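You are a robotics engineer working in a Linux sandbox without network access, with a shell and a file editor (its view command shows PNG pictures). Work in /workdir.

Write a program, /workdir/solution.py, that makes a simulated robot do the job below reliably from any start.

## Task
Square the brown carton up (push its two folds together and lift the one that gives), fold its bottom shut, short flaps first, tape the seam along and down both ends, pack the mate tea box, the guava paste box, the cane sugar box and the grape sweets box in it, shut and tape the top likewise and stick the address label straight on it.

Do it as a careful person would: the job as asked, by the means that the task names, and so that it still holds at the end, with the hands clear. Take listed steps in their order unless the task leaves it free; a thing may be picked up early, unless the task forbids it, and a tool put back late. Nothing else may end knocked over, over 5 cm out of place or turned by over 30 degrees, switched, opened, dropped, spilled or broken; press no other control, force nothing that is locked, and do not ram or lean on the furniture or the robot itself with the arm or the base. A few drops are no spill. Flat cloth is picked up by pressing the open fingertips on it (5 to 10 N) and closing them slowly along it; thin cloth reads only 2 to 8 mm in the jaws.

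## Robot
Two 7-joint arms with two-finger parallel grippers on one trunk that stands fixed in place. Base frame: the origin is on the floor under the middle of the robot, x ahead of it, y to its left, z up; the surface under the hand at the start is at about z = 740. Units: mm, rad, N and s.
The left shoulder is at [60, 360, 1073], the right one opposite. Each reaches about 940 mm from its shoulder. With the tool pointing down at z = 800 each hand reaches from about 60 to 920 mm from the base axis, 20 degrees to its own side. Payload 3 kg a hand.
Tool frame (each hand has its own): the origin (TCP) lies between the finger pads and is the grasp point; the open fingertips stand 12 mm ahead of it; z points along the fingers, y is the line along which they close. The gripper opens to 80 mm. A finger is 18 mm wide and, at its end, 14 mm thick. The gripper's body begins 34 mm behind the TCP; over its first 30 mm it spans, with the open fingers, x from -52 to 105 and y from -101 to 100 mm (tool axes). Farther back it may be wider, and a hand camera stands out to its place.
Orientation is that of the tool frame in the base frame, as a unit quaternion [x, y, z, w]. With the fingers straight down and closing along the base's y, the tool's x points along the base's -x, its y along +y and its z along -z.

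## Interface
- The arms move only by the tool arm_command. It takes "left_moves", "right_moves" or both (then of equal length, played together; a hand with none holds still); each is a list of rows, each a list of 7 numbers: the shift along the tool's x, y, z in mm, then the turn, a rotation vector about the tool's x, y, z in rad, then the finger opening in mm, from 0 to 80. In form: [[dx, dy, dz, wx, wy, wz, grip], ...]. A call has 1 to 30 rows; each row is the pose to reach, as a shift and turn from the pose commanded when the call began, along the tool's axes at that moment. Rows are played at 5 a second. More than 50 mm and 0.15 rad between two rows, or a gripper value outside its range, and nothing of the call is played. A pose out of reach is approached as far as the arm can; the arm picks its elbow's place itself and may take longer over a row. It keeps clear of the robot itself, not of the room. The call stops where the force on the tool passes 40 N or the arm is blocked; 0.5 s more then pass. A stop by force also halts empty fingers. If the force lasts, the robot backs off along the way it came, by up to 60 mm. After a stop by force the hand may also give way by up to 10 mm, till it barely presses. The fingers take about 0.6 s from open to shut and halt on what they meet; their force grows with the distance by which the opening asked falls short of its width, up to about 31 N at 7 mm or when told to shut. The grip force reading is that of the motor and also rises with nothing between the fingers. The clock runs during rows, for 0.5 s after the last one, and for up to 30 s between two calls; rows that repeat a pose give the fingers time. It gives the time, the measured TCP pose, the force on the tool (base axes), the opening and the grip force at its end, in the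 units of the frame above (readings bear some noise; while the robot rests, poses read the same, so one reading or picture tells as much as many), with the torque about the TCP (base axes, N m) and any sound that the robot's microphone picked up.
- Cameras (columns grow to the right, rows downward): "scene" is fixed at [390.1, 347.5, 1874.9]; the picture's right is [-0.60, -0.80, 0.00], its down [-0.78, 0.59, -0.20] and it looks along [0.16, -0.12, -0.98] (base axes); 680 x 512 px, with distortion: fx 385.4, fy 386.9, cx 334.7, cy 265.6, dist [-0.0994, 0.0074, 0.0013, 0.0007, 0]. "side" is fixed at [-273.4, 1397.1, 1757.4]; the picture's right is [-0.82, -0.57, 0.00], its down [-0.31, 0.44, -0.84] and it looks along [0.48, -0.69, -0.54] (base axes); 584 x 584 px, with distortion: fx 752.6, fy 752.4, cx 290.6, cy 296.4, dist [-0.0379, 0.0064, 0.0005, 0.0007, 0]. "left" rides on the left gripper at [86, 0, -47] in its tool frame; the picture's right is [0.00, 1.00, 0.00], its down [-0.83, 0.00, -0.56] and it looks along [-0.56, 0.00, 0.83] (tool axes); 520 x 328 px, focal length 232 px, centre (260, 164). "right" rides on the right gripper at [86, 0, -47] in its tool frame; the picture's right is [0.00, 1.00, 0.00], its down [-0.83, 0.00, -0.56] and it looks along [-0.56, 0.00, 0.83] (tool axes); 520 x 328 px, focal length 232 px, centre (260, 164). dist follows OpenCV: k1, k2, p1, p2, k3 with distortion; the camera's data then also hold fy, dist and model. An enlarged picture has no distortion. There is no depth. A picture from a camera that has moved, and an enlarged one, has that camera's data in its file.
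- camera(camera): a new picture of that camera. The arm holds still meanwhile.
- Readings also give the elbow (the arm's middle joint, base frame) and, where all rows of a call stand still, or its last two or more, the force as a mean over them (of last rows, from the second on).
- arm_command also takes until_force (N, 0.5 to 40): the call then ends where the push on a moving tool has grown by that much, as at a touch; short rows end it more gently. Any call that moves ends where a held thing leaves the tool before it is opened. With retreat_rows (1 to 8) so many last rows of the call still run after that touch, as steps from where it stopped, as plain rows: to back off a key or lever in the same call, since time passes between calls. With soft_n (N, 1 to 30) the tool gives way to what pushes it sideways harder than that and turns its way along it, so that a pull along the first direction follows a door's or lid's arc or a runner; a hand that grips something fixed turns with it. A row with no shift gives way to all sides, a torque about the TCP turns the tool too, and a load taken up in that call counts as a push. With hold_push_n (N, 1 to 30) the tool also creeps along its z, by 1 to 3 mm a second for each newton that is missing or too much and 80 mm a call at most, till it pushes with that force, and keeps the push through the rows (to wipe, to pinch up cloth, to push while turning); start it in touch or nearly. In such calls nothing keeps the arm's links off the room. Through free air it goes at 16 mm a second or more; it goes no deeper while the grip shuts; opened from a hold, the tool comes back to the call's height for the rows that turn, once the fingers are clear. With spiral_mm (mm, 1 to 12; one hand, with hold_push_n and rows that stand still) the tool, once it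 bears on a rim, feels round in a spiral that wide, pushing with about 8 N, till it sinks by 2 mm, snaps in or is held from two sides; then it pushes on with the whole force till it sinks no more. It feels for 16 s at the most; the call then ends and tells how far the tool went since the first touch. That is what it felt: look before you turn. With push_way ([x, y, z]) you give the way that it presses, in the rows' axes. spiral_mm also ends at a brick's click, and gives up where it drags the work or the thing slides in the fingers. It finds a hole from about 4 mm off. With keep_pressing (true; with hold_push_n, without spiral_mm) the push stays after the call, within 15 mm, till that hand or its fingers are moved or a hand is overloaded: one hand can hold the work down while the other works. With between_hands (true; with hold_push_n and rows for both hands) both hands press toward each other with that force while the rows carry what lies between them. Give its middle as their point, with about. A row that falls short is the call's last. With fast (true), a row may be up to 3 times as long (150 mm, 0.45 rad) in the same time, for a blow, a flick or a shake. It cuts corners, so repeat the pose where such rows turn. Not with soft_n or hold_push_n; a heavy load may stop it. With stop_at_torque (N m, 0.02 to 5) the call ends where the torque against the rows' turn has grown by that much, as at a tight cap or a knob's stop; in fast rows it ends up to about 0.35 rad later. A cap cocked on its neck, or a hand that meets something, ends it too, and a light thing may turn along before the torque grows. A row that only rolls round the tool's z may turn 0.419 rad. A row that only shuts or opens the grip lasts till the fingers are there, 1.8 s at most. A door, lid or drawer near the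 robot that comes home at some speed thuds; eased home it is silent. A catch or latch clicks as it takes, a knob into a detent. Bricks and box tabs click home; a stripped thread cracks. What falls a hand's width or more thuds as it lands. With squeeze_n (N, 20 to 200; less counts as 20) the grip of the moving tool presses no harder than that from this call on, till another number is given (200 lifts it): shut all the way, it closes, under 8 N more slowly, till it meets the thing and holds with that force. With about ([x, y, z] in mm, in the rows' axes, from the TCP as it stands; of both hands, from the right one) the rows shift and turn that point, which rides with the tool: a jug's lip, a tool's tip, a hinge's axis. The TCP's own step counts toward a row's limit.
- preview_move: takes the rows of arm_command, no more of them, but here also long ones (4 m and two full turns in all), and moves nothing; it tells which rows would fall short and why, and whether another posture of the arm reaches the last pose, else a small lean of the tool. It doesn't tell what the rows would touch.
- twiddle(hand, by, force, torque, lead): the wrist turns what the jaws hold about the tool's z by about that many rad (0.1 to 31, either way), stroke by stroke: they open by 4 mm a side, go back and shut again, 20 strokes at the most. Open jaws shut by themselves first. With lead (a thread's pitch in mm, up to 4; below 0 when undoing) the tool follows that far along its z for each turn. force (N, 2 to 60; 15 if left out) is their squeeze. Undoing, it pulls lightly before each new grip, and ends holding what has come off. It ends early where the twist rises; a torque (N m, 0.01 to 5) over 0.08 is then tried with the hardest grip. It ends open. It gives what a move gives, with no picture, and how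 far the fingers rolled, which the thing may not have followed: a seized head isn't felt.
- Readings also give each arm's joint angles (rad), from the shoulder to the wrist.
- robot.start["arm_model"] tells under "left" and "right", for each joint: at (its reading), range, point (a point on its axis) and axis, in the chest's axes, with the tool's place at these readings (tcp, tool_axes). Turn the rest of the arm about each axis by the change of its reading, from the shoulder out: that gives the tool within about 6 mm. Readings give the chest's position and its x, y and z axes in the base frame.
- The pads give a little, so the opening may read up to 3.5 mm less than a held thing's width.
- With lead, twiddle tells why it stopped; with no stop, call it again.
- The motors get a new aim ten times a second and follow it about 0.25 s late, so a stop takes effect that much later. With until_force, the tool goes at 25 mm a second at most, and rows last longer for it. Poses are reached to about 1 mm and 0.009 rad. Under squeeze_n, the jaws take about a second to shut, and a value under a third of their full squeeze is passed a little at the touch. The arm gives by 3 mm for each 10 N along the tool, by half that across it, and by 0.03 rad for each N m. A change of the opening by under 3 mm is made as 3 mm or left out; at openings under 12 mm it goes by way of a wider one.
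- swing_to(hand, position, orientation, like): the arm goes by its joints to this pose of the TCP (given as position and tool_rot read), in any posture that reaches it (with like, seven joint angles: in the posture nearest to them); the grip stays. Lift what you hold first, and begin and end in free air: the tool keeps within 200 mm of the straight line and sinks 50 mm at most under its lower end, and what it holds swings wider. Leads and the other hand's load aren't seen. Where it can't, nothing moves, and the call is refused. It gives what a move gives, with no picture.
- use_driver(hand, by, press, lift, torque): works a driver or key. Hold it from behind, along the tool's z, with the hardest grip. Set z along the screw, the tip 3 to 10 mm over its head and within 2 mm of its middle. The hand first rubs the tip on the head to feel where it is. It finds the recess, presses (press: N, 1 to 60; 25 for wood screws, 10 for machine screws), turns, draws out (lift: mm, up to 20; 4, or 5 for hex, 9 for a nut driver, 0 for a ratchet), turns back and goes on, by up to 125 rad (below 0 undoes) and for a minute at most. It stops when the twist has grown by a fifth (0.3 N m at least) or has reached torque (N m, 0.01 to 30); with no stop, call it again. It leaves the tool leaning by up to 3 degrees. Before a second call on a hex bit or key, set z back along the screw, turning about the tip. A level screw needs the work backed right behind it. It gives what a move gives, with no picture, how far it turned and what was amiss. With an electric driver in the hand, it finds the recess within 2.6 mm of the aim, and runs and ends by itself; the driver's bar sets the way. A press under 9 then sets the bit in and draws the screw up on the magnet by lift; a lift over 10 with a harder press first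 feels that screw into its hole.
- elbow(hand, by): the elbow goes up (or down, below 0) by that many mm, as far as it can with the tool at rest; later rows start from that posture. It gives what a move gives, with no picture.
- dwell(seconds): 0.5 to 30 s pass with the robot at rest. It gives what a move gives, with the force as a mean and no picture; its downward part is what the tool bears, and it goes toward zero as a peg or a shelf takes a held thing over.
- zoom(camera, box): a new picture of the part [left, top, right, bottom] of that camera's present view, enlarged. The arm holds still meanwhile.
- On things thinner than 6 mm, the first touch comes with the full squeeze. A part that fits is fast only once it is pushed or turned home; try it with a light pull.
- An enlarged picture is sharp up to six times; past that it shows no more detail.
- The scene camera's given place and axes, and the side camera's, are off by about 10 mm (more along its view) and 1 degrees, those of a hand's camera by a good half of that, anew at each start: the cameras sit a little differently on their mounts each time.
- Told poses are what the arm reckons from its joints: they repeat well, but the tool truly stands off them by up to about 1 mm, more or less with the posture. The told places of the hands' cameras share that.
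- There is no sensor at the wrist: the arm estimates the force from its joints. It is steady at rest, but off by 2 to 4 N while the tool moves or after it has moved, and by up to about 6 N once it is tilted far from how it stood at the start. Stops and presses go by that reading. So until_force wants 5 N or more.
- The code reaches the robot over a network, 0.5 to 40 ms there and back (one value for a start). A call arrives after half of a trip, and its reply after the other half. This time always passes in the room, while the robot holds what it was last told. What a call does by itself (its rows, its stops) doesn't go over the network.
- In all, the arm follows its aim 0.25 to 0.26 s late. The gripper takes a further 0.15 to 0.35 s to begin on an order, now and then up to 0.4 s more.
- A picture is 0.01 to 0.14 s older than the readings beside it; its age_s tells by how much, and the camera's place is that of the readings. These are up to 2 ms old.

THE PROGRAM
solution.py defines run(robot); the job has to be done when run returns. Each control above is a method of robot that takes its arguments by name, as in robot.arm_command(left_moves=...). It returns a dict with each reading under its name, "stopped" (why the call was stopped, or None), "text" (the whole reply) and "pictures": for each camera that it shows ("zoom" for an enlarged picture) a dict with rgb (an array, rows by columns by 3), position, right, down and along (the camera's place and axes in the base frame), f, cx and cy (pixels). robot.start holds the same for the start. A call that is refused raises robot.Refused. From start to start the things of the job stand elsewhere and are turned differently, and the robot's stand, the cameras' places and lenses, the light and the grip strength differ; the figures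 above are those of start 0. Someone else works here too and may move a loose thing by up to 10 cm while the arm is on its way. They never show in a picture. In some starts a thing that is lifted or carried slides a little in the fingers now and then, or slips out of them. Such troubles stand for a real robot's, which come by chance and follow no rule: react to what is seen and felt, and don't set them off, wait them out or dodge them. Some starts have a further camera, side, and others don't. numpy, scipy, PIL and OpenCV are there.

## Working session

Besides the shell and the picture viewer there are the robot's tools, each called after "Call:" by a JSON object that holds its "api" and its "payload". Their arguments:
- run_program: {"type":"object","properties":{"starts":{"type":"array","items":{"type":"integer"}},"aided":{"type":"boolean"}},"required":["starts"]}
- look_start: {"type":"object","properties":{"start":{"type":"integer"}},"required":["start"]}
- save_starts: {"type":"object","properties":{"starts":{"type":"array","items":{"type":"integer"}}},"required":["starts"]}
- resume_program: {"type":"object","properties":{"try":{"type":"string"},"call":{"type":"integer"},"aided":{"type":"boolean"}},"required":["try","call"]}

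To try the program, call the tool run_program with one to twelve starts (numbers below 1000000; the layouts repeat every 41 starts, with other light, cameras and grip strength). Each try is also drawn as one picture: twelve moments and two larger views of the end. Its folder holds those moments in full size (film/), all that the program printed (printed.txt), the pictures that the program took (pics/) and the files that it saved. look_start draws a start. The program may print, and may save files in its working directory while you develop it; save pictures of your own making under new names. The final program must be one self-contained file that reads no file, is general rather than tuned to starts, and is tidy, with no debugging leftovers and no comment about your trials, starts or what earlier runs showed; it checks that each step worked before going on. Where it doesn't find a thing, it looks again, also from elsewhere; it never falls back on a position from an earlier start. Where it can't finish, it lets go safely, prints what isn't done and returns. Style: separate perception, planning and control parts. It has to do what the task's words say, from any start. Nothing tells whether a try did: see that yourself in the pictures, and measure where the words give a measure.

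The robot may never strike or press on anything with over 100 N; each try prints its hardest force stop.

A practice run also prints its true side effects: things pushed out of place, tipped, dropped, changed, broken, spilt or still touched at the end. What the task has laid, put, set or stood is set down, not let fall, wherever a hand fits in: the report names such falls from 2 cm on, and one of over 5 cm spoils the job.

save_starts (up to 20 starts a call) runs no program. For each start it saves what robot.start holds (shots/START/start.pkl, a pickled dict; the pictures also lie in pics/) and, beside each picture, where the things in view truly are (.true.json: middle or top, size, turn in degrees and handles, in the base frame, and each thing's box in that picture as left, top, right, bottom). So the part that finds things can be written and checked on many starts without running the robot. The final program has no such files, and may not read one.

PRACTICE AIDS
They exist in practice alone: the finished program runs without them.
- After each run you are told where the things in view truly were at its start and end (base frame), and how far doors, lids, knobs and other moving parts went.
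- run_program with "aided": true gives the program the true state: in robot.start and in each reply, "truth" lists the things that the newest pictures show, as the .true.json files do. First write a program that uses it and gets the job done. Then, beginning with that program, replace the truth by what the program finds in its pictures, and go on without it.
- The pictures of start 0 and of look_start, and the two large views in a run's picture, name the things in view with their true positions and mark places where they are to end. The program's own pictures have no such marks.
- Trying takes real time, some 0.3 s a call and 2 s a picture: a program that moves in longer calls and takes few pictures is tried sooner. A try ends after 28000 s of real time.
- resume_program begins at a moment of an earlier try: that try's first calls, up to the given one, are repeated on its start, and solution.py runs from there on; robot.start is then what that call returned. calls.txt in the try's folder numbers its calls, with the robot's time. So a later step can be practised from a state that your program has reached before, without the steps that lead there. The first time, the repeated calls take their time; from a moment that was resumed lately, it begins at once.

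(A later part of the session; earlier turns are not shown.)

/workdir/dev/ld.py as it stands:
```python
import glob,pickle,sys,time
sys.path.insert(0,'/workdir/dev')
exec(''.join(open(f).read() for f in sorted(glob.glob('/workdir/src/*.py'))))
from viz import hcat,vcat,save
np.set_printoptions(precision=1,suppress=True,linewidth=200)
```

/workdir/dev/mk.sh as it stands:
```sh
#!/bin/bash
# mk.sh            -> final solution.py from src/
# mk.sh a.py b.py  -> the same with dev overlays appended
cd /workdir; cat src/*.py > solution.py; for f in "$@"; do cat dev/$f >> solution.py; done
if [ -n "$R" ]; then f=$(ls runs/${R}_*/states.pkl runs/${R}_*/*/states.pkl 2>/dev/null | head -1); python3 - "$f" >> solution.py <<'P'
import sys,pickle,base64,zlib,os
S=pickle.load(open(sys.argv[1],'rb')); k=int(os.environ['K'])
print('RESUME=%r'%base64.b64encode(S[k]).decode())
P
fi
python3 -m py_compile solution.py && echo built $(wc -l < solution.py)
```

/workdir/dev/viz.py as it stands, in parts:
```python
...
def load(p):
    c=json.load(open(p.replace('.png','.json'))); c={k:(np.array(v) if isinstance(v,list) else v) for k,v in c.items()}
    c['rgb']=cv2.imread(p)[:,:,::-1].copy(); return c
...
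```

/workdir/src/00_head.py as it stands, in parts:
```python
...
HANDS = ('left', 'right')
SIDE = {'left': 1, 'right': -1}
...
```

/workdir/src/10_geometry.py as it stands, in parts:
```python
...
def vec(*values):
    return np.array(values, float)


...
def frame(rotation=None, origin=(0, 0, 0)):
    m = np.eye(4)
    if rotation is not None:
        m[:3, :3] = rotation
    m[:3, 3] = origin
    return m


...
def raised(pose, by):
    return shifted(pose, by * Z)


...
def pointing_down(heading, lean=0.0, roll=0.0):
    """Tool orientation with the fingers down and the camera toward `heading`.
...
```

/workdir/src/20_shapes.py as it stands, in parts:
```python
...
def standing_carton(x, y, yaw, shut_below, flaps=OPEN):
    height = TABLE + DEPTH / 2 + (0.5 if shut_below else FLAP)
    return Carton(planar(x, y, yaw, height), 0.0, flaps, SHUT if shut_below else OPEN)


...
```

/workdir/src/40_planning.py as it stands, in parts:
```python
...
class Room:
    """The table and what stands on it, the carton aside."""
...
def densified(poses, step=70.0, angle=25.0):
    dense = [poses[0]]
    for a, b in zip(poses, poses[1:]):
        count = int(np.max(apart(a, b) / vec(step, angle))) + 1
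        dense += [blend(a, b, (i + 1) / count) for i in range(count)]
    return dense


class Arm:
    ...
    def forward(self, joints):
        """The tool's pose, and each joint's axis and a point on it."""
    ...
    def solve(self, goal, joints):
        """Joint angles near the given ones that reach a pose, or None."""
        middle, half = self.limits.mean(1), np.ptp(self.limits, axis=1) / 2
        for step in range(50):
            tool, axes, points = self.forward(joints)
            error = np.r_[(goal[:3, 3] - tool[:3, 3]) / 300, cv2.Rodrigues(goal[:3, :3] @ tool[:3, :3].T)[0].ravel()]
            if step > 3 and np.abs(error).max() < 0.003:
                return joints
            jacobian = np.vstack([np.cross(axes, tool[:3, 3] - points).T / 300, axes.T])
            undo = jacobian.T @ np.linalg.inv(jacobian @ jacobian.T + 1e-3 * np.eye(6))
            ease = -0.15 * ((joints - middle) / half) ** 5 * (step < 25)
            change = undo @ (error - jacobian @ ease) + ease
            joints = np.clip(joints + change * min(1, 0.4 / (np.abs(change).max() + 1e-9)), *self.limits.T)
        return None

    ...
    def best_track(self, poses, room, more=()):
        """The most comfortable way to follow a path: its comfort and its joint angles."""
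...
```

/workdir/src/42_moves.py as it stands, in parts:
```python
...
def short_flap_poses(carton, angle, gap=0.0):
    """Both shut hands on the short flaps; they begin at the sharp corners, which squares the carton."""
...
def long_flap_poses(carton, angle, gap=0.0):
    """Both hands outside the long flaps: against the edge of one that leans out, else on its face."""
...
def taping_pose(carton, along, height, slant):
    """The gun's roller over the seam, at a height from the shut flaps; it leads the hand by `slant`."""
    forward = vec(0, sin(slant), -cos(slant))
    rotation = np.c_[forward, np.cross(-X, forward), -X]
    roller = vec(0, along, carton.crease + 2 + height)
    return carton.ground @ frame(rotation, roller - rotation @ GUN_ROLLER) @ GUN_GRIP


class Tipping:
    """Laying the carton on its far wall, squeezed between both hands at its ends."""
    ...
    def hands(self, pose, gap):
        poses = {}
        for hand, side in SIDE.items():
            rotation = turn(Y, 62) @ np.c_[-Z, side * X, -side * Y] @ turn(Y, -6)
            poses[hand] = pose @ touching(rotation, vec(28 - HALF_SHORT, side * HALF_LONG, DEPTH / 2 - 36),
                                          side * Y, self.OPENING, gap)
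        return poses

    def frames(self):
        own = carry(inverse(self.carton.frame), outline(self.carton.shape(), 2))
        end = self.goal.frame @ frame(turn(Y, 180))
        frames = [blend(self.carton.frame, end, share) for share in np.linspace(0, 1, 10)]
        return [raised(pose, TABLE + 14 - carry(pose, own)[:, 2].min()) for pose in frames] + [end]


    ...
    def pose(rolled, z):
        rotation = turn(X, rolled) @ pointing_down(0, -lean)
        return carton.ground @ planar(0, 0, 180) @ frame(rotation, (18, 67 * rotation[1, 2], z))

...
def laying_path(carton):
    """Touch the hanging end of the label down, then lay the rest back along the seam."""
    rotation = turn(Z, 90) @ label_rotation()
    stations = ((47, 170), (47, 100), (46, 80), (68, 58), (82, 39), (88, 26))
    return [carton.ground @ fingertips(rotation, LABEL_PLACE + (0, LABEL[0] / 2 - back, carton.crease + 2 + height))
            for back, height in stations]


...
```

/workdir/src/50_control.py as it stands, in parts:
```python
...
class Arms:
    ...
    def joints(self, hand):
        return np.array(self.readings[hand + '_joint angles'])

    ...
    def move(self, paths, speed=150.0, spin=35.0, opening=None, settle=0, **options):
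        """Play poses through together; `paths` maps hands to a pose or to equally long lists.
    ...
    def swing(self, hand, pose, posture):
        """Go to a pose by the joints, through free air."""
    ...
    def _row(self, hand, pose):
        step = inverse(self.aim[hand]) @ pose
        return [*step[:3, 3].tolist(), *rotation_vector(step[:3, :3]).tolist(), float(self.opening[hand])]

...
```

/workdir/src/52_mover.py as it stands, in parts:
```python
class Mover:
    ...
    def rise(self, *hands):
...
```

View /workdir/start0/pics/000_scene.png

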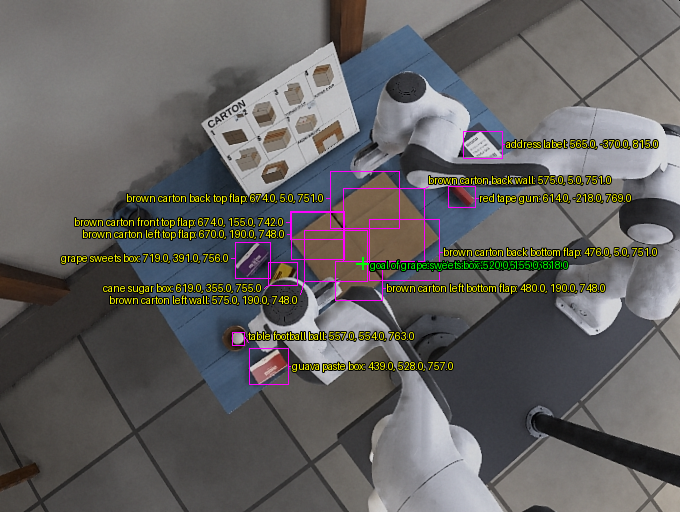

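```bash
cd /workdir; tail -n +118 runs/034_start0/solution.py | head -70; echo ------; tail -n +118 runs/035_start0/solution.py | tail -32; grep -n "q\b\|joint" runs/034_start0/printed.txt | head -5; cut -c1-220 runs/034_start0/printed.txt | head -60
```

```text
    corners=np.array([[sx*9,sy*half,10] for sx in(-1,1) for sy in(-1,1)])@R.T
    low=(corners@n).min()
    return T(R,pivot+d*r+n*(1.8+gapmm-low)-d*(R[:,2]@d)*10)
def leaned(inward,lean):
    """closing axis along the hinge, camera outward, top leaning outward"""
    a=np.radians(lean); return axes(-UP*np.cos(a)+inward*np.sin(a),x=-inward)
def flap(b,name):
    f=b.truth['brown carton %s flap'%name]; return np.array(f['pivot']),np.array(f['axis']),f['now']
def edgeon(inward,lean,cam):
    """closing axis across the hinge, top leaning outward, camera toward cam"""
    a=np.radians(lean); return axes(-UP*np.cos(a)+inward*np.sin(a),x=cam)
def both(b,ps,**k):
    if isinstance(ps,dict): ps=[ps]
    return b.go(left=[p['left'] for p in ps],right=[p['right'] for p in ps],**k)
up=lambda d,z:{h:shift(v,V(0,0,z)) for h,v in d.items()}
ROLLER=V(235,-33,0)
def gunpose(t,roller,th):
    t=unit(t); n=V(0,0,-1); gz=np.cross(t,n); a=np.radians(th)
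    gx=n*np.cos(a)+t*np.sin(a); R=np.c_[gx,np.cross(gz,gx),gz]
    return T(R,np.asarray(roller,float)-R@ROLLER)
GRASP=T(DOWN,(55,0,2))
def gunline(b,tag=''):
    g=b.truth['red tape gun']; print('   gun',tag,g['centre'],g['yaw'],g['tilt'],g['handles'],'M',b.last['right_moment'],'gf',b.last['right_grip_force'],'in hand',app(inv(b.pose('right')),g['handles'][0]),app(inv(b.pose('right')),g['centre']))
def takegun(b,lean=12):
    for k in range(3):
        g=b.truth['red tape gun']; G=T(Rz(g['yaw']),g['handles'][0]); P=G@GRASP@T(Rx(lean))
        b.move('right',local(P,V(0,0,-100)),g=50); b.move('right',local(P,V(0,0,-25))); b.move('right',P,hold=1,step=5); b.show()
        b.move('right',g=0,hold=3); b.show(); gunline(b)
        b.move('right',shift(P,V(0,0,40)),step=10,hold=2); b.show(); gunline(b)
        if b.width('right')>15: break
    b.move('right',shift(P,V(0,0,250)),hold=2); b.show(); gunline(b)
    return P
def brief(b,tag=''):
    r=b.last; t=b.truth; c=t['brown carton']; G=b.pose('right')@inv(GRASP)
    fl=' '.join('%s=%.0f'%(k.split()[2][0]+k.split()[3][0],v['now']) for k,v in sorted(t.items()) if 'flap' in k and abs(v['now'])>5)
    heard=[l for l in r['text'].split('\n') if l.startswith('heard')]
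    print('#%d %s roller%s F%s M%.2f w%.1f | L F%s | %s y%.0f t%.0f %s'%(b.n,tag,app(G,ROLLER),b.force('right'),r['right_moment'][0],b.width('right'),b.force('left'),c['centre'],c['yaw'],c['tilt'],fl),r['stopped'] or '',*heard)
def run(robot):
    b=Bot(robot); b.grip['right']=0; b.grip['left']=72; b.pic('side'); b.pic('scene')
    X,Y,TOP=598,57,939
    t=V(0,1,0)
    H=lambda y,z,th: gunpose(t,(X,y,z),th)@GRASP
    RL=Rx(-25)@Rz(-90)@DOWN
    b.cmd['right']=H(Y-150,885,20); b.cmd['left']=tip(RL,(X,Y+60,TOP))
    W=Y-113.6; E=Y+114
    b.go(left=tip(RL,(X,Y+60,TOP-3)),right=H(W-20,878,32),hold=1); brief(b,'free')
    for d in (11,8,5,2):
        b.move('right',H(W-d,878,32),step=3,hold=1); brief(b,d)
    for z,d in ((896,1),(914,0),(930,-1)):
        b.move('right',H(W-d,z,32),step=6,hold=1); brief(b,z)
    b.move('right',[H(W-13,932,32),H(W-12,950,25),H(W-4,956,15),H(W+8,956,5)],step=6,hold=1); brief(b,'over')
    for z in(951,949,947):
        b.move('right',H(W+8,z,0),step=4,hold=1); brief(b,z)
    for y in(40,70):
        b.move('right',H(W+y,947,5),step=7,hold=1); brief(b,y)
    b.move('left',shift(b.cmd['left'],V(0,0,70)),step=10); brief(b,'let go')
    b.move('left',T(RL,(520,480,1200)),step=45)
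    for y,th in((120,-10),(170,-35),(218,-60)):
        b.move('right',H(W+y,946,th),step=7,hold=1); brief(b,y)
    b.move('right',[H(E-4,953,-60),H(E+10,953,-68),H(E+16,945,-75),H(E+17,925,-75)],step=6,hold=1); brief(b,'round'); print(b.joints('right'),b.last['right_elbow'])
    b.pic('side')
------
        if b.width('right')>15: break
    b.move('right',shift(P,V(0,0,250)),hold=2); b.show(); gunline(b)
    return P
def brief(b,tag=''):
    r=b.last; t=b.truth; c=t['brown carton']; G=b.pose('right')@inv(GRASP)
    fl=' '.join('%s=%.0f'%(k.split()[2][0]+k.split()[3][0],v['now']) for k,v in sorted(t.items()) if 'flap' in k and abs(v['now'])>5)
    heard=[l for l in r['text'].split('\n') if l.startswith('heard')]
    print('#%d %s roller%s F%s M%.2f w%.1f | L F%s | %s y%.0f t%.0f %s'%(b.n,tag,app(G,ROLLER),b.force('right'),r['right_moment'][0],b.width('right'),b.force('left'),c['centre'],c['yaw'],c['tilt'],fl),r['stopped'] or '',*heard)
def run(robot):
    b=Bot(robot); b.pic('scene')
    X,Y,TOP=598,57,939
    t=V(0,1,0)
    H=lambda y,z,th: gunpose(t,(X,y,z),th)@GRASP
    R0=Rz(-90)@DOWN
    W=Y-113.6; E=Y+114
    b.move('left',[tip(R0,(560,300,1200)),tip(R0,(X,Y,1180)),tip(R0,(X,Y,TOP+15))],step=40); b.show(); print(b.joints('left'),b.last['left_elbow'])
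    b.move('left',tip(R0,(X,Y,TOP-4)),step=5,hold=1); brief(b,'held'); b.pic('side')
    for d in(9,5,2):
        b.move('right',H(E+d,925,-75),step=3,hold=1); brief(b,d)
    for z in(905,885,875):
        b.move('right',H(E+2,z,-75),step=6,hold=1); brief(b,z)
    for th in(-55,-40):
        b.move('right',H(E+6,875,th),step=6,turn=.08,hold=1); brief(b,th)
    b.move('right',H(E+30,875,-45),step=6,hold=1); brief(b,'off')
    b.move('right',H(E+60,875,-75),step=10,hold=1); brief(b,'off')
    b.move('left',[tip(R0,(X,Y,1180)),tip(R0,(560,300,1200)),tip(R0,(480,520,1200))],step=40)
    b.move('right',[H(E+60,1000,-60),H(Y,1000,-20),H(Y-250,1000,0)],step=45); brief(b,'back')
    b.zoom_at('side',(X,Y+80,880),150)
    g=V(522,-243,769); P=T(Rz(5),g)@GRASP@T(Rx(12))
    b.swing('right',shift(P,V(0,0,330)),like=[0.2,0.3,0,1.9,0,1,0.2]); b.move('right',shift(P,V(0,0,25)),step=40)
    b.move('right',shift(P,V(0,0,2)),step=5,hold=1); b.show(); b.move('right',g=50,hold=2); b.move('right',local(P,V(0,0,-120))); b.pic('right'); gunline(b)
STATES=json.loads('''{"231.5": [{"left": [[-0.0, 1.0, 0.0, 598.0], [0.90631, 0.0, -0.42262, 121.22618], [-0.42262, -0.0, -0.90631, 945.06308], [0.0, 0.0, 0.0, 1.0]], "right": [[0.0, 0.0, 1.0, 596.0], [-0.52992, -0.84805, 0.0, -199.97105], [0.84805, -0.52992, 0.0, 1013.16132], [0.0, 0.0, 0.0, 1.0]]}, {"left": 72, "right": 0}], "232.9": [{"left": [[-0.0, 1.0, 0.0, 598.0], [0.90631, 0.0, -0.42262, 121.22618], [-0.42262, -0.0, -0.90631, 945.06308], [0.0, 0.0, 0.0, 1.0]], "right": [[0.0, 0.0, 1.0, 596.0], [-0.52992, -0.84805, 0.0, -190.97105], [0.84805, -0.52992, 0.0, 1013.16132], [0.0, 0.0, 0.0, 1.0]]}, {"left": 72, "right": 0}], "233.8": [{"left": [[-0.0, 1.0, 0.0, 598.0], [0.90631, 0.0, -0.42262, 121.22618], [-0.42262, -0.0, -0.90631, 945.06308], [0.0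, 0.0, 0.0, 1.0]], "right": [[0.0, 0.0, 1.0, 596.0], [-0.52992, -0.84805, 0.0, -187.97105], [0.84805, -0.52992, 0.0, 1013.16132], [0.0, 0.0, 0.0, 1.0]]}, {"left": 72, "right": 0}], "234.7": [{"left": [[-0.0, 1.0, 0.0, 598.0], [0.90631, 0.0, -0.42262, 121.22618], [-0.42262, -0.0, -0.90631, 945.06308], [0.0, 0.0, 0.0, 1.0]], "right": [[0.0, 0.0, 1.0, 596.0], [-0.52992, -0.84805, 0.0, -184.97105], [0.84805, -0.52992, 0.0, 1013.16132], [0.0, 0.0, 0.0, 1.0]]}, {"left": 72, "right": 0}], "235.6": [{"left": [[-0.0, 1.0, 0.0, 598.0], [0.90631, 0.0, -0.42262, 121.22618], [-0.42262, -0.0, -0.90631, 945.06308], [0.0, 0.0, 0.0, 1.0]], "right": [[0.0, 0.0, 1.0, 596.0], [-0.52992, -0.84805, 0.0, -181.97105], [0.84805, -0.52992, 0.0, 1013.16132], [0.0, 0.0, 0.0, 1.0]]}, {"left": 72, "right": 0}], "237.2": [{"left": [[-0.0, 1.0, 0.0, 598.0], [0.90631, 0.0, -0.42262, 121.22618], [-0.42262, -0.0, -0.90631, 945.06308], [0.0, 0.0, 0.0, 1.0]], "right": [[0.0, 0.0, 1.0, 596.0], [-0.52992, -0.84805, 0.0, -180.97105], [0.84805, -0.52992, 0.0, 1031.16132], [0.0, 0.0, 0.0, 1.0]]}, {"left": 72, "right": 0}], "238.7": [{"left": [[-0.0, 1.0, 0.0, 598.0], [0.90631, 0.0, -0.42262, 121.22618], [-0.42262, -0.0, -0.90631, 945.06308], [0.0, 0.0, 0.0, 1.0]], "right": [[0.0, 0.0, 1.0, 596.0], [-0.52992, -0.84805, 0.0, -179.97105], [0.84805, -0.52992, 0.0, 1049.16132], [0.0, 0.0, 0.0, 1.0]]}, {"left": 72, "right": 0}], "240.0": [{"left": [[-0.0, 1.0, 0.0, 598.0], [0.90631, 0.0, -0.42262, 121.22618], [-0.42262, -0.0, -0.90631, 945.06308], [0.0, 0.0, 0.0, 1.0]], "right": [[0.0, 0.0, 1.0, 596.0], [-0.52992, -0.84805, 0.0, -178.97105], [0.84805, -0.52992, 0.0, 1065.16132], [0.0, 0.0, 0.0, 1.0]]}, {"left": 72, "right": 0}], "245.7": [{"left": [[-0.0, 1.0, 0.0, 598.0], [0.90631, 0.0, -0.42262, 121.22618], [-0.42262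, -0.0, -0.90631, 945.06308], [0.0, 0.0, 0.0, 1.0]], "right": [[0.0, 0.0, 1.0, 596.0], [-0.08716, -0.99619, 0.0, -97.16246], [0.99619, -0.08716, 0.0, 1132.43891], [0.0, 0.0, 0.0, 1.0]]}, {"left": 72, "right": 0}], "247.3": [{"left": [[-0.0, 1.0, 0.0, 598.0], [0.90631, 0.0, -0.42262, 121.22618], [-0.42262, -0.0, -0.90631, 945.06308], [0.0, 0.0, 0.0, 1.0]], "right": [[0.0, 0.0, 1.0, 596.0], [-0.0, -1.0, 0.0, -81.6], [1.0, 0.0, 0.0, 1131.0], [0.0, 0.0, 0.0, 1.0]]}, {"left": 72, "right": 0}], "248.2": [{"left": [[-0.0, 1.0, 0.0, 598.0], [0.90631, 0.0, -0.42262, 121.22618], [-0.42262, -0.0, -0.90631, 945.06308], [0.0, 0.0, 0.0, 1.0]], "right": [[0.0, 0.0, 1.0, 596.0], [-0.0, -1.0, 0.0, -81.6], [1.0, 0.0, 0.0, 1129.0], [0.0, 0.0, 0.0, 1.0]]}, {"left": 72, "right": 0}], "249.1": [{"left": [[-0.0, 1.0, 0.0, 598.0], [0.90631, 0.0, -0.42262, 121.22618], [-0.42262, -0.0, -0.90631, 945.06308], [0.0, 0.0, 0.0, 1.0]], "right": [[0.0, 0.0, 1.0, 596.0], [-0.0, -1.0, 0.0, -81.6], [1.0, 0.0, 0.0, 1127.0], [0.0, 0.0, 0.0, 1.0]]}, {"left": 72, "right": 0}], "250.4": [{"left": [[-0.0, 1.0, 0.0, 598.0], [0.90631, 0.0, -0.42262, 121.22618], [-0.42262, -0.0, -0.90631, 945.06308], [0.0, 0.0, 0.0, 1.0]], "right": [[0.0, 0.0, 1.0, 596.0], [-0.08716, -0.99619, 0.0, -65.16246], [0.99619, -0.08716, 0.0, 1123.43891], [0.0, 0.0, 0.0, 1.0]]}, {"left": 72, "right": 0}], "252.2": [{"left": [[-0.0, 1.0, 0.0, 598.0], [0.90631, 0.0, -0.42262, 121.22618], [-0.42262, -0.0, -0.90631, 945.06308], [0.0, 0.0, 0.0, 1.0]], "right": [[0.0, 0.0, 1.0, 596.0], [-0.08716, -0.99619, 0.0, -35.16246], [0.99619, -0.08716, 0.0, 1123.43891], [0.0, 0.0, 0.0, 1.0]]}, {"left": 72, "right": 0}], "254.1": [{"left": [[-0.0, 1.0, 0.0, 598.0], [0.90631, 0.0, -0.42262, 121.22618], [-0.42262, -0.0, -0.90631, 1015.06308], [0.0, 0.0, 0.0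, 1.0]], "right": [[0.0, 0.0, 1.0, 596.0], [-0.08716, -0.99619, 0.0, -35.16246], [0.99619, -0.08716, 0.0, 1123.43891], [0.0, 0.0, 0.0, 1.0]]}, {"left": 72, "right": 0}], "256.6": [{"left": [[-0.0, 1.0, 0.0, 520.0], [0.90631, 0.0, -0.42262, 480.0], [-0.42262, -0.0, -0.90631, 1200.0], [0.0, 0.0, 0.0, 1.0]], "right": [[0.0, 0.0, 1.0, 596.0], [-0.08716, -0.99619, 0.0, -35.16246], [0.99619, -0.08716, 0.0, 1123.43891], [0.0, 0.0, 0.0, 1.0]]}, {"left": 72, "right": 0}], "260.1": [{"left": [[-0.0, 1.0, 0.0, 520.0], [0.90631, 0.0, -0.42262, 480.0], [-0.42262, -0.0, -0.90631, 1200.0], [0.0, 0.0, 0.0, 1.0]], "right": [[0.0, 0.0, 1.0, 596.0], [0.17365, -0.98481, 0.0, 62.15802], [0.98481, 0.17365, 0.0, 1128.99579], [0.0, 0.0, 0.0, 1.0]]}, {"left": 72, "right": 0}], "264.7": [{"left": [[-0.0, 1.0, 0.0, 520.0], [0.90631, 0.0, -0.42262, 480.0], [-0.42262, -0.0, -0.90631, 1200.0], [0.0, 0.0, 0.0, 1.0]], "right": [[0.0, 0.0, 1.0, 596.0], [0.57358, -0.81915, 0.0, 189.61174], [0.81915, 0.57358, 0.0, 1112.37539], [0.0, 0.0, 0.0, 1.0]]}, {"left": 72, "right": 0}], "269.0": [{"left": [[-0.0, 1.0, 0.0, 520.0], [0.90631, 0.0, -0.42262, 480.0], [-0.42262, -0.0, -0.90631, 1200.0], [0.0, 0.0, 0.0, 1.0]], "right": [[0.0, 0.0, 1.0, 596.0], [0.86603, -0.5, 0.0, 300.78457], [0.5, 0.86603, 0.0, 1064.57884], [0.0, 0.0, 0.0, 1.0]]}, {"left": 72, "right": 0}], "273.3": [{"left": [[-0.0, 1.0, 0.0, 520.0], [0.90631, 0.0, -0.42262, 480.0], [-0.42262, -0.0, -0.90631, 1200.0], [0.0, 0.0, 0.0, 1.0]], "right": [[0.0, 0.0, 1.0, 596.0], [0.96593, -0.25882, 0.0, 353.32562], [0.25882, 0.96593, 0.0, 1003.46298], [0.0, 0.0, 0.0, 1.0]]}, {"left": 72, "right": 0}]}''')
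#3 free roller[598.5 -77.2 877.5] F[ 0.2  1.8 -4.4] M0.13 w22.0 | L F[-0.6  0.4 15.7] | [521.0, 58.0, 876.0] y-90 t90 bb=90 fb=90 lb=90 rb=90 
#4 11 roller[597.1 -69.4 877.7] F[ 0.6 -1.3 -5.7] M-0.19 w22.0 | L F[-0.2 -0.1 16.1] | [521.0, 58.0, 876.0] y-90 t90 bb=90 fb=90 lb=90 rb=90 
#5 8 roller[598.  -69.5 875.6] F[ 0.7 -4.6 -4.7] M-0.54 w22.0 | L F[-0.3  0.7 15.4] | [521.0, 58.0, 876.0] y-90 t90 bb=90 fb=90 lb=90 rb=90 
#6 5 roller[598.1 -67.8 875.5] F[ 0.9 -5.8 -4.7] M-0.62 w22.1 | L F[-0.1  0.7 15.4] | [521.0, 58.0, 876.0] y-90 t90 bb=90 fb=90 lb=90 rb=90 
#7 2 roller[598.7 -64.9 875.1] F[-0.9 -5.2 -3.5] M-0.82 w22.4 | L F[-0.3  1.1 15.5] | [521.0, 58.0, 876.0] y-90 t90 bb=90 fb=90 lb=90 rb=90 
#8 896 roller[597.5 -63.8 892.1] F[-0.1 -4.  -6.7] M-0.76 w22.5 | L F[-1.   0.8 16.4] | [521.0, 58.0, 876.0] y-90 t90 bb=90 fb=90 lb=90 rb=90  heard: rip
#9 914 roller[598.  -62.7 910.1] F[-0.4 -5.5 -6.4] M-0.76 w22.6 | L F[-0.4  1.1 16.4] | [521.0, 58.0, 877.0] y-90 t90 bb=90 fb=90 lb=90 rb=90  heard: rip
#10 930 roller[597.4 -61.8 926.5] F[ 0.6 -4.7 -6.5] M-0.73 w22.8 | L F[-0.5  1.4 16.5] | [521.0, 58.0, 877.0] y-90 t90 bb=90 fb=90 lb=90 rb=90 
#11 over roller[597.5 -48.1 955.6] F[-0.2 -0.4 -5.8] M0.14 w22.0 | L F[ 0.1  0.4 16.1] | [521.0, 58.0, 876.0] y-90 t90 bb=90 fb=90 lb=90 rb=90  heard: rip
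#12 951 roller[598.2 -47.  952.6] F[1.3 0.2 0.3] M0.36 w22.0 | L F[ 0.1  0.3 15.8] | [521.0, 58.0, 876.0] y-90 t90 bb=90 fb=90 lb=90 rb=90  heard: rip
#13 949 roller[598.1 -46.9 952.6] F[ 1.  -0.4  5.2] M0.39 w22.0 | L F[ 0.5  0.4 15.9] | [521.0, 58.0, 876.0] y-90 t90 bb=90 fb=90 lb=90 rb=90 
#14 947 roller[598.6 -46.4 952.5] F[ 1.2 -1.   8.9] M0.49 w22.0 | L F[ 0.6  0.2 15.7] | [521.0, 58.0, 876.0] y-90 t90 bb=90 fb=90 lb=90 rb=90 
#15 40 roller[598.2 -14.4 952.4] F[ 0.4 -2.1  7.5] M0.58 w22.0 | L F[ 0.4  0.3 15.6] | [521.0, 58.0, 876.0] y-90 t90 bb=90 fb=90 lb=90 rb=90  heard: rip
#16 70 roller[598.4  15.3 952.3] F[ 2.1 -1.1  8.3] M0.48 w22.0 | L F[ 0.2  0.4 15.9] | [521.0, 58.0, 876.0] y-90 t90 bb=90 fb=90 lb=90 rb=90  heard: rip
#17 let go roller[598.9  16.7 952.5] F[-0.6 -1.  10.6] M0.59 w22.0 | L F[ 0.6  0.5 -2.1] | [521.0, 58.0, 876.0] y-90 t90 bb=90 fb=90 lb=90 rb=90 
#19 120 roller[598.8  63.2 952.2] F[-0.5 -3.  11.8] M0.08 w22.0 | L F[ 1.2  0.8 -2.2] | [521.0, 58.0, 876.0] y-90 t90 bb=90 fb=90 lb=90 rb=90  heard: rip, rip, rip
#20 170 roller[598.1 111.8 947.1] F[-1.3  0.2 -0.4] M-0.21 w22.8 | L F[ 1.2 -0.1 -2.5] | [520.0, 58.0, 876.0] y-90 t90 bb=90 fb=90 lb=90 rb=90  heard: rip, rip
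#21 218 roller[597.4 160.4 947.4] F[ 0.2  0.  -2.3] M-0.07 w22.4 | L F[ 0.6  0.3 -2.3] | [520.0, 58.0, 876.0] y-90 t90 bb=90 fb=90 lb=90 rb=90  heard: rip, rip, rip
#22 round roller[597.8 188.4 924.3] F[-0.5  0.5 -4.9] M0.59 w22.0 | L F[ 0.7  0.3 -2.5] | [520.0, 58.0, 876.0] y-90 t90 bb=90 fb=90 lb=90 rb=90 
[ 1.   1.2  0.2  0.7 -2.   1.2 -2.5] [218.0, -76.0, 1100.0]
```

```bash
cd /workdir; cat > dev/t13.py <<'E'
exec(open('/workdir/dev/ld.py').read())
st=pickle.load(open('shots/0/start.pkl','rb')); ch=frame(np.transpose(st['chest axes']),st['chest position']); M={h:Arm(st['arm_model'][h],ch,SIDE[h]) for h in HANDS}
np.set_printoptions(precision=2)
def trace(h,poses,q):
    for p in densified(poses):
        q2=M[h].solve(p,q)
        print(p[:3,3].round(),None if q2 is None else (q2, M[h].forward(q2)[2][3].round()))
        if q2 is not None: q=q2
if __name__=='__main__':
  for shut in (False,True):
    c=standing_carton(575,30,8,shut); end=HALF_LONG
    poses=[taping_pose(c,*s) for s in ((-end - 35, -61, 32), (-end, 17, 15), (end - 9, 8, -20), (end + 16, 6, -75),(end + 2, -64, -75))]
    trace('right',poses,vec(0.4,-0.05,0.1,2.5,-2.6,1.0,0.0))
E
python3 dev/t13.py
```

```text
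[ 611. -240. 1013.] None
[ 605. -200. 1067.] None
[ 600. -160. 1121.] (array([ 0.36, -0.17,  0.05,  2.47, -2.75,  0.76, -0.02]), array([  83., -347., 1399.]))
[ 591.  -96. 1123.] (array([ 0.4 , -0.12,  0.14,  2.41, -2.57,  0.81, -0.26]), array([  96., -332., 1397.]))
[ 582.  -31. 1124.] (array([ 0.45, -0.04,  0.22,  2.33, -2.41,  0.86, -0.5 ]), array([ 113., -314., 1392.]))
[ 572.   34. 1125.] (array([ 0.51,  0.06,  0.28,  2.23, -2.29,  0.93, -0.73]), array([ 134., -293., 1384.]))
[ 563.   99. 1126.] (array([ 0.57,  0.17,  0.33,  2.09, -2.19,  1.  , -0.95]), array([ 156., -266., 1371.]))
[ 554.  164. 1127.] (array([ 0.65,  0.3 ,  0.35,  1.93, -2.12,  1.07, -1.17]), array([ 176., -236., 1352.]))
[ 547.  216. 1093.] (array([ 0.74,  0.47,  0.34,  1.79, -2.11,  1.15, -1.51]), array([ 197., -197., 1321.]))
[ 539.  269. 1058.] (array([ 0.85,  0.64,  0.3 ,  1.61, -2.1 ,  1.19, -1.86]), array([ 208., -155., 1281.]))
[ 532.  322. 1023.] (array([ 0.96,  0.82,  0.25,  1.38, -2.07,  1.2 , -2.22]), array([ 208., -114., 1229.]))
[533. 315. 988.] (array([ 0.98,  0.86,  0.21,  1.4 , -2.07,  1.21, -2.16]), array([ 208., -108., 1219.]))
[534. 308. 953.] (array([ 1.01,  0.9 ,  0.16,  1.4 , -2.07,  1.21, -2.1 ]), array([ 207., -100., 1206.]))
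[ 611. -240.  938.] None
[ 605. -200.  992.] None
[ 600. -160. 1046.] (array([ 0.36, -0.02,  0.06,  2.53, -2.79,  0.96,  0.06]), array([ 128., -328., 1391.]))
[ 591.  -96. 1047.] (array([ 0.43,  0.03,  0.14,  2.46, -2.62,  0.99, -0.17]), array([ 138., -312., 1387.]))
[ 582.  -31. 1048.] (array([ 0.5 ,  0.1 ,  0.19,  2.37, -2.48,  1.02, -0.39]), array([ 152., -292., 1379.]))
[ 572.   34. 1049.] (array([ 0.57,  0.19,  0.24,  2.26, -2.36,  1.07, -0.61]), array([ 167., -268., 1368.]))
[ 563.   99. 1051.] (array([ 0.65,  0.3 ,  0.26,  2.12, -2.26,  1.11, -0.83]), array([ 181., -240., 1352.]))
[ 554.  164. 1052.] (array([ 0.73,  0.42,  0.28,  1.95, -2.19,  1.15, -1.04]), array([ 194., -209., 1330.]))
[ 547.  216. 1017.] (array([ 0.83,  0.58,  0.25,  1.79, -2.16,  1.2 , -1.39]), array([ 207., -169., 1294.]))
[539. 269. 983.] (array([ 0.93,  0.75,  0.21,  1.59, -2.12,  1.21, -1.75]), array([ 210., -129., 1249.]))
[532. 322. 948.] (array([ 1.03,  0.95,  0.16,  1.33, -2.06,  1.2 , -2.13]), array([ 206.,  -93., 1191.]))
[533. 315. 913.] (array([ 1.06,  1.  ,  0.11,  1.32, -2.06,  1.2 , -2.07]), array([ 204.,  -86., 1176.]))
[534. 308. 878.] (array([ 1.08,  1.05,  0.06,  1.31, -2.05,  1.2 , -2.02]), array([ 203.,  -79., 1158.]))
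```

```bash
cd /workdir; python3 - <<'E'
import re
p='src/40_planning.py'; s=open(p).read()
s=s.replace("""            undo = jacobian.T @ np.linalg.inv(jacobian @ jacobian.T + 1e-3 * np.eye(6))
            ease = -0.15 * ((joints - middle) / half) ** 5 * (step < 25)
""","""            used = (joints - middle) / half
            freedom = jacobian.T * np.clip(8 * (1 - np.abs(used)), 0.03, 1)[:, None]
            undo = freedom @ np.linalg.inv(jacobian @ freedom + 5e-4 * np.eye(6))
            ease = -0.12 * used ** 7 * (step < 25)
""")
open(p,'w').write(s)
E
cat > dev/t14.py <<'E'
exec(open('/workdir/dev/t13.py').read().split("if __name__")[0])
room=Room(); room.things={}; room.clearance=lambda *a,**k:99
end=HALF_LONG
def paths(x,y,yaw):
    c0=standing_carton(x,y,yaw,False); c1=standing_carton(x,y,yaw,True); out={}
    for k,c in (('0',c0),('1',c1)):
        out['tape'+k]=('right',[taping_pose(c,*s) for s in ((-end - 25, -61, 32), (-end, 17, 15), (end - 9, 8, -20), (end + 16, 6, -75),(end + 2, -64, -75))])
        for h in HANDS:
            out['lf'+k+h[0]]=(h,[long_flap_poses(c,a)[h] for a in ((-55,-10,10,30,88) if k=='1' else (0,10,30,88))])
        out['sf'+k+'r']=('right',[short_flap_poses(c,a)['right'] for a in (0,60,150)])
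    out['lay']=('right',laying_path(c1))
    t=Tipping(c0)
    for h in HANDS: out['tip'+h[0]]=(h,[t.hands(f,-6)[h] for f in t.frames()[::3]])
    return out
for x,y,yaw in eval(sys.argv[1]):
    print(x,y,yaw,' '.join('%s %.2f'%(k,M[h].best_track(p,room)[0]) for k,(h,p) in paths(x,y,yaw).items()),flush=True)
E
python3 dev/t14.py "[(x,y,w) for x in (545,590,650) for y in (-60,0,60) for w in (-5,0,8)]"
```

```text
545 -60 -5 tape0 0.19 lf0l 0.54 lf0r -inf sf0r 0.59 tape1 0.14 lf1l 0.48 lf1r -inf sf1r 0.57 lay 0.31 tipl 0.53 tipr 0.55
545 -60 0 tape0 -inf lf0l 0.54 lf0r -inf sf0r 0.59 tape1 0.15 lf1l 0.49 lf1r -inf sf1r 0.57 lay 0.32 tipl 0.54 tipr 0.54
545 -60 8 tape0 -inf lf0l 0.55 lf0r 0.39 sf0r 0.58 tape1 -inf lf1l 0.50 lf1r -inf sf1r 0.57 lay 0.31 tipl 0.55 tipr 0.53
545 0 -5 tape0 0.31 lf0l 0.56 lf0r 0.31 sf0r 0.58 tape1 0.29 lf1l 0.51 lf1r 0.32 sf1r 0.57 lay 0.35 tipl 0.53 tipr 0.55
545 0 0 tape0 0.19 lf0l 0.56 lf0r 0.31 sf0r 0.58 tape1 0.15 lf1l 0.52 lf1r -inf sf1r 0.57 lay 0.36 tipl 0.54 tipr 0.54
545 0 8 tape0 -inf lf0l 0.56 lf0r 0.31 sf0r 0.58 tape1 0.09 lf1l 0.53 lf1r -inf sf1r 0.56 lay 0.36 tipl 0.55 tipr 0.53
545 60 -5 tape0 0.28 lf0l 0.57 lf0r 0.35 sf0r 0.58 tape1 -0.03 lf1l 0.53 lf1r 0.46 sf1r 0.55 lay 0.53 tipl 0.54 tipr 0.54
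545 60 0 tape0 0.34 lf0l 0.57 lf0r 0.36 sf0r 0.58 tape1 0.30 lf1l 0.54 lf1r 0.46 sf1r 0.55 lay 0.55 tipl 0.54 tipr 0.54
545 60 8 tape0 -inf lf0l 0.57 lf0r 0.37 sf0r 0.57 tape1 0.11 lf1l 0.54 lf1r 0.32 sf1r 0.55 lay 0.50 tipl 0.55 tipr 0.53
590 -60 -5 tape0 0.17 lf0l 0.52 lf0r 0.32 sf0r 0.58 tape1 0.12 lf1l 0.19 lf1r -inf sf1r 0.57 lay 0.36 tipl 0.53 tipr 0.54
590 -60 0 tape0 -inf lf0l 0.52 lf0r 0.32 sf0r 0.58 tape1 0.11 lf1l 0.40 lf1r -inf sf1r 0.56 lay 0.36 tipl 0.53 tipr 0.54
590 -60 8 tape0 -inf lf0l 0.52 lf0r 0.31 sf0r 0.57 tape1 -inf lf1l 0.47 lf1r -inf sf1r 0.56 lay 0.36 tipl 0.54 tipr 0.53
590 0 -5 tape0 0.29 lf0l 0.54 lf0r 0.37 sf0r 0.57 tape1 0.26 lf1l 0.48 lf1r 0.46 sf1r 0.56 lay 0.50 tipl 0.53 tipr 0.54
590 0 0 tape0 0.15 lf0l 0.55 lf0r 0.37 sf0r 0.57 tape1 0.12 lf1l 0.49 lf1r 0.32 sf1r 0.56 lay 0.43 tipl 0.54 tipr 0.54
590 0 8 tape0 -inf lf0l 0.55 lf0r 0.36 sf0r 0.57 tape1 0.05 lf1l 0.50 lf1r -inf sf1r 0.55 lay 0.42 tipl 0.55 tipr 0.53
590 60 -5 tape0 -inf lf0l 0.56 lf0r 0.42 sf0r 0.57 tape1 -inf lf1l 0.51 lf1r 0.44 sf1r 0.55 lay 0.56 tipl 0.53 tipr 0.54
590 60 0 tape0 0.25 lf0l 0.56 lf0r 0.43 sf0r 0.56 tape1 0.09 lf1l 0.52 lf1r 0.45 sf1r 0.55 lay 0.53 tipl 0.54 tipr 0.53
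590 60 8 tape0 0.07 lf0l 0.56 lf0r 0.44 sf0r 0.56 tape1 0.14 lf1l 0.52 lf1r 0.45 sf1r 0.53 lay 0.51 tipl 0.55 tipr 0.52
650 -60 -5 tape0 -inf lf0l -inf lf0r 0.42 sf0r 0.57 tape1 0.13 lf1l -inf lf1r 0.31 sf1r 0.55 lay 0.46 tipl 0.51 tipr 0.53
650 -60 0 tape0 -inf lf0l -inf lf0r 0.41 sf0r 0.56 tape1 0.08 lf1l -inf lf1r 0.36 sf1r 0.55 lay 0.45 tipl 0.52 tipr 0.52
650 -60 8 tape0 -inf lf0l 0.33 lf0r 0.35 sf0r 0.56 tape1 -inf lf1l -inf lf1r 0.28 sf1r 0.54 lay 0.43 tipl 0.53 tipr 0.51
650 0 -5 tape0 0.20 lf0l 0.50 lf0r 0.50 sf0r 0.56 tape1 -inf lf1l -inf lf1r 0.43 sf1r 0.54 lay 0.55 tipl 0.51 tipr 0.53
650 0 0 tape0 0.10 lf0l 0.51 lf0r 0.50 sf0r 0.56 tape1 0.11 lf1l -inf lf1r 0.44 sf1r 0.53 lay 0.53 tipl 0.52 tipr 0.52
650 0 8 tape0 -inf lf0l 0.52 lf0r 0.48 sf0r 0.55 tape1 -inf lf1l -inf lf1r 0.45 sf1r 0.53 lay 0.50 tipl 0.53 tipr 0.51
650 60 -5 tape0 -inf lf0l 0.53 lf0r 0.52 sf0r 0.55 tape1 -inf lf1l 0.33 lf1r 0.46 sf1r 0.54 lay 0.55 tipl 0.51 tipr 0.52
650 60 0 tape0 -inf lf0l 0.53 lf0r 0.53 sf0r 0.55 tape1 -inf lf1l 0.44 lf1r 0.46 sf1r 0.52 lay 0.55 tipl 0.52 tipr 0.52
650 60 8 tape0 -inf lf0l 0.54 lf0r 0.53 sf0r 0.54 tape1 0.10 lf1l 0.48 lf1r 0.46 sf1r 0.51 lay 0.54 tipl 0.53 tipr 0.50
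```

```bash
cd /workdir; cat > dev/x1.py <<'E'


def run(robot):
    job=Job(robot); arms=job.arms; end=HALF_LONG
    job.mover.rise(*HANDS); job.room.clearance=lambda *a,**k:99
    arms.move({'left':frame(pointing_down(90),(400,560,1200))},240,41)
    c=standing_carton(590,30,0,False)
    arms.swing('right',taping_pose(c,-end,60,10),vec(0.4,-0.05,0.1,2.5,-2.6,1.0,0.0)); print(arms.joints('right'))
    first=True
    for shut in (False,True):
      for x in (550,590,640):
        for yaw in (-5,0,6):
          line=[]
          for y in (-90,-60,-30,0,30,60):
            c=standing_carton(x,y,yaw,shut)
            poses=[taping_pose(c,*s) for s in ((-end-30,17,25),(-end - 25, -61, 32), (-end, 17, 15), (end - 9, 8, -20), (end + 16, 6, -75),(end + 2, -64, -75),(end+30,-64,-45))]
            r=robot.preview_move(right_moves=[arms._row('right',p) for p in poses]); t=r['text']
            import re
            if first or (x,y,yaw) in ((640,60,0),(550,-90,6)): print('  ',t[:700]); first=False
            line.append('%d:%s'%(y,re.findall(r'[Rr]ows? ([\d, and]+)',t)))
          print(shut,x,yaw,*line)
    c=standing_carton(570,-40,0,False)
    for s in ((-end-30,17,25),(-end - 25, -61, 32),(-end - 65, -61, 32),(-end - 105, -61, 32)):
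        try: arms.move({'right':raised(taping_pose(c,*s),60)})
        except Setback as e: print(e)
        print(arms.joints('right'),arms.readings['right_elbow'],arms.pose('right')[:3,3])
E
dev/mk.sh x1.py
```

```text
built 1628
```

Call:
{"api": "run_program", "payload": {"starts": [0], "aided": true}}

```text
start 0: the program ran to its end; ended at 16 s after 115 calls; force stops 0; side effects: none; picture: runs/051_start0/film.png
truly, at the start (base frame, mm): brown carton middle [575.0, 155.0, 742.0], turned -90.0 degrees; mate tea box middle [506.0, 385.0, 759.0], turned -136.0 degrees; brown carton inside top [520.0, 155.0, 818.0], turned -90.0 degrees; guava paste box middle [439.0, 528.0, 757.0], turned 87.0 degrees; cane sugar box middle [619.0, 355.0, 755.0], turned -63.0 degrees; grape sweets box middle [719.0, 391.0, 756.0], turned 103.0 degrees; address label middle [565.0, -370.0, 815.0], turned -90.0 degrees; brown carton back top flap middle [674.0, 5.0, 751.0], turned to 0.0 degrees (shut 90.0, open 0.0); brown carton back wall middle [575.0, 5.0, 751.0], turned to 178.0 degrees (shut 90.0, open 0.0); red tape gun middle [614.0, -218.0, 769.0], turned 5.0 degrees; brown carton back bottom flap middle [476.0, 5.0, 751.0], turned to 0.0 degrees (shut 90.0, open 0.0); brown carton front top flap middle [674.0, 155.0, 742.0], turned to 0.0 degrees (shut 90.0, open 0.0); brown carton left top flap middle [670.0, 190.0, 748.0], turned to 0.0 degrees (shut 90.0, open 0.0); brown carton left bottom flap middle [480.0, 190.0, 748.0], turned to 0.0 degrees (shut 90.0, open 0.0); table football ball middle [557.0, 554.0, 763.0], turned -176.0 degrees; brown carton left wall middle [575.0, 190.0, 748.0], turned to 2.0 degrees (shut 90.0, open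 0.0)
truly, at the end (base frame, mm): brown carton middle [575.0, 155.0, 742.0], turned -90.0 degrees; mate tea box middle [506.0, 385.0, 759.0], turned -136.0 degrees; brown carton inside top [520.0, 155.0, 818.0], turned -90.0 degrees; guava paste box middle [439.0, 528.0, 757.0], turned 87.0 degrees; cane sugar box middle [619.0, 355.0, 755.0], turned -63.0 degrees; grape sweets box middle [719.0, 391.0, 756.0], turned 103.0 degrees; address label middle [565.0, -370.0, 815.0], turned -90.0 degrees; label feeder middle [591.0, -370.0, 777.0], turned -90.0 degrees; red tape gun middle [614.0, -218.0, 769.0], turned 5.0 degrees
truly, parts that move: brown carton back top flap turns from 90 (shut) to 0 (open) degrees: 0 at the start, 0 to 0 on the way, 0 at the end; brown carton back wall turns from 90 (shut) to 0 (open) degrees: 178 at the start, 178 to 178 on the way, 178 at the end; brown carton back bottom flap turns from 90 (shut) to 0 (open) degrees: 0 at the start, 0 to 0 on the way, 0 at the end; brown carton front top flap turns from 90 (shut) to 0 (open) degrees: 0 at the start, 0 to 0 on the way, 0 at the end; brown carton left top flap turns from 90 (shut) to 0 (open) degrees: 0 at the start, 0 to 0 on the way, 0 at the end; brown carton left bottom flap turns from 90 (shut) to 0 (open) degrees: 0 at the start, 0 to 0 on the way, 0 at the end; brown carton left wall turns from 90 (shut) to 0 (open) degrees: 2 at the start, 2 to 2 on the way, 2 at the end
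 2, 3 ', '1'] 0:['1, 2, 3 ', '1'] 30:['2 ', '2'] 60:[]
False 590 -5 -90:['1, 2, 5, 6, 7 ', '1'] -60:[] -30:[] 0:[] 30:[] 60:['5, 6 ', '5']
False 590 0 -90:['1, 2, 3 ', '1'] -60:['1, 2, 3 ', '1'] -30:['2 ', '2'] 0:[] 30:[] 60:[]
False 590 6 -90:['1, 2, 3, 4 ', '1'] -60:['1, 2, 3 ', '1'] -30:['1, 2, 3 ', '1'] 0:['1, 2, 3 ', '1'] 30:['2 ', '2'] 60:[]
False 640 -5 -90:['1, 2, 3 ', '1'] -60:[] -30:[] 0:[] 30:['5, 6 ', '5'] 60:['5, 6, 7 ', '5']
   right hand would fall short: row 5, 6 (row 5: the arm is stretched; short by 15.0 mm and 0.07 rad; another posture of the arm reaches the last pose)
False 640 0 -90:['1, 2, 3 ', '1'] -60:['1, 2, 3 ', '1'] -30:['1, 2, 5, 6, 7 ', '1'] 0:[] 30:[] 60:['5, 6 ', '5']
False 640 6 -90:['1, 2, 3, 4, 5, 6, 7 ', '1'] -60:['1, 2, 3 ', '1'] -30:['1, 2, 3 ', '1'] 0:['1, 2, 3 ', '1'] 30:['1, 2, 3 ', '1'] 60:[]
True 550 -5 -90:[] -60:[] -30:[] 0:[] 30:[] 60:[]
True 550 0 -90:['1, 2, 5, 6, 7 ', '1'] -60:['1 ', '1'] -30:[] 0:[] 30:[] 60:[]
   right hand would fall short: row 1, 2, 3, 4 (row 1: joint 5 at its end (1 is at the shoulder); short by 112.0 mm and 0.122 rad; another posture of the arm reaches the last pose)
True 550 6 -90:['1, 2, 3, 4 ', '1'] -60:['1, 2, 3 ', '1'] -30:['1, 2, 5, 6, 7 ', '1'] 0:['1 ', '1'] 30:[] 60:[]
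True 590 -5 -90:['1 ', '1'] -60:[] -30:[] 0:[] 30:[] 60:['5, 6, 7 ', '5']
True 590 0 -90:['1, 2, 3 ', '1'] -60:['1, 2 ', '1'] -30:[] 0:[] 30:[] 60:[]
True 590 6 -90:['1, 2, 3, 4 ', '1'] -60:['1, 2, 3 ', '1'] -30:['1, 2, 3 ', '1'] 0:['1, 2, 3 ', '1'] 30:[] 60:[]
True 640 -5 -90:['1 ', '1'] -60:[] -30:[] 0:[] 30:['5, 6, 7 ', '5'] 60:['5, 6, 7 ', '5']
   right hand would fall short: row 5, 6, 7 (row 5: the arm is stretched; short by 25.0 mm and 0.122 rad; another posture of the arm reaches the last pose)
True 640 0 -90:['1, 2, 3 ', '1'] -60:['1, 2, 3 ', '1'] -30:['1 ', '1'] 0:[] 30:[] 60:['5, 6, 7 ', '5']
True 640 6 -90:['1, 2, 3, 4 ', '1'] -60:['1, 2, 3, 4 ', '1'] -30:['1, 2, 3 ', '1'] 0:['1, 2, 3 ', '1'] 30:['1 ', '1'] 60:[]
[ 0.126 -0.442  0.037  2.595 -2.861  0.599  0.213] [-0.1, -365.1, 1394.1] [ 568.4 -289.6 1165.2]
the right hand fell short of its aim
[ 1.052 -0.595 -0.911  2.698 -2.855  0.864 -0.166] [50.0, -510.1, 1362.9] [ 568.3 -294.1 1118.1]
the right hand fell short of its aim
[ 1.045 -0.6   -0.913  2.698 -2.859  0.853 -0.164] [48.1, -511.2, 1362.2] [ 567.5 -296.6 1117.1]
the right hand fell short of its aim
[ 1.045 -0.599 -0.918  2.7   -2.868  0.853 -0.157] [48.1, -511.2, 1362.2] [ 567.8 -298.7 1115.6]
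```

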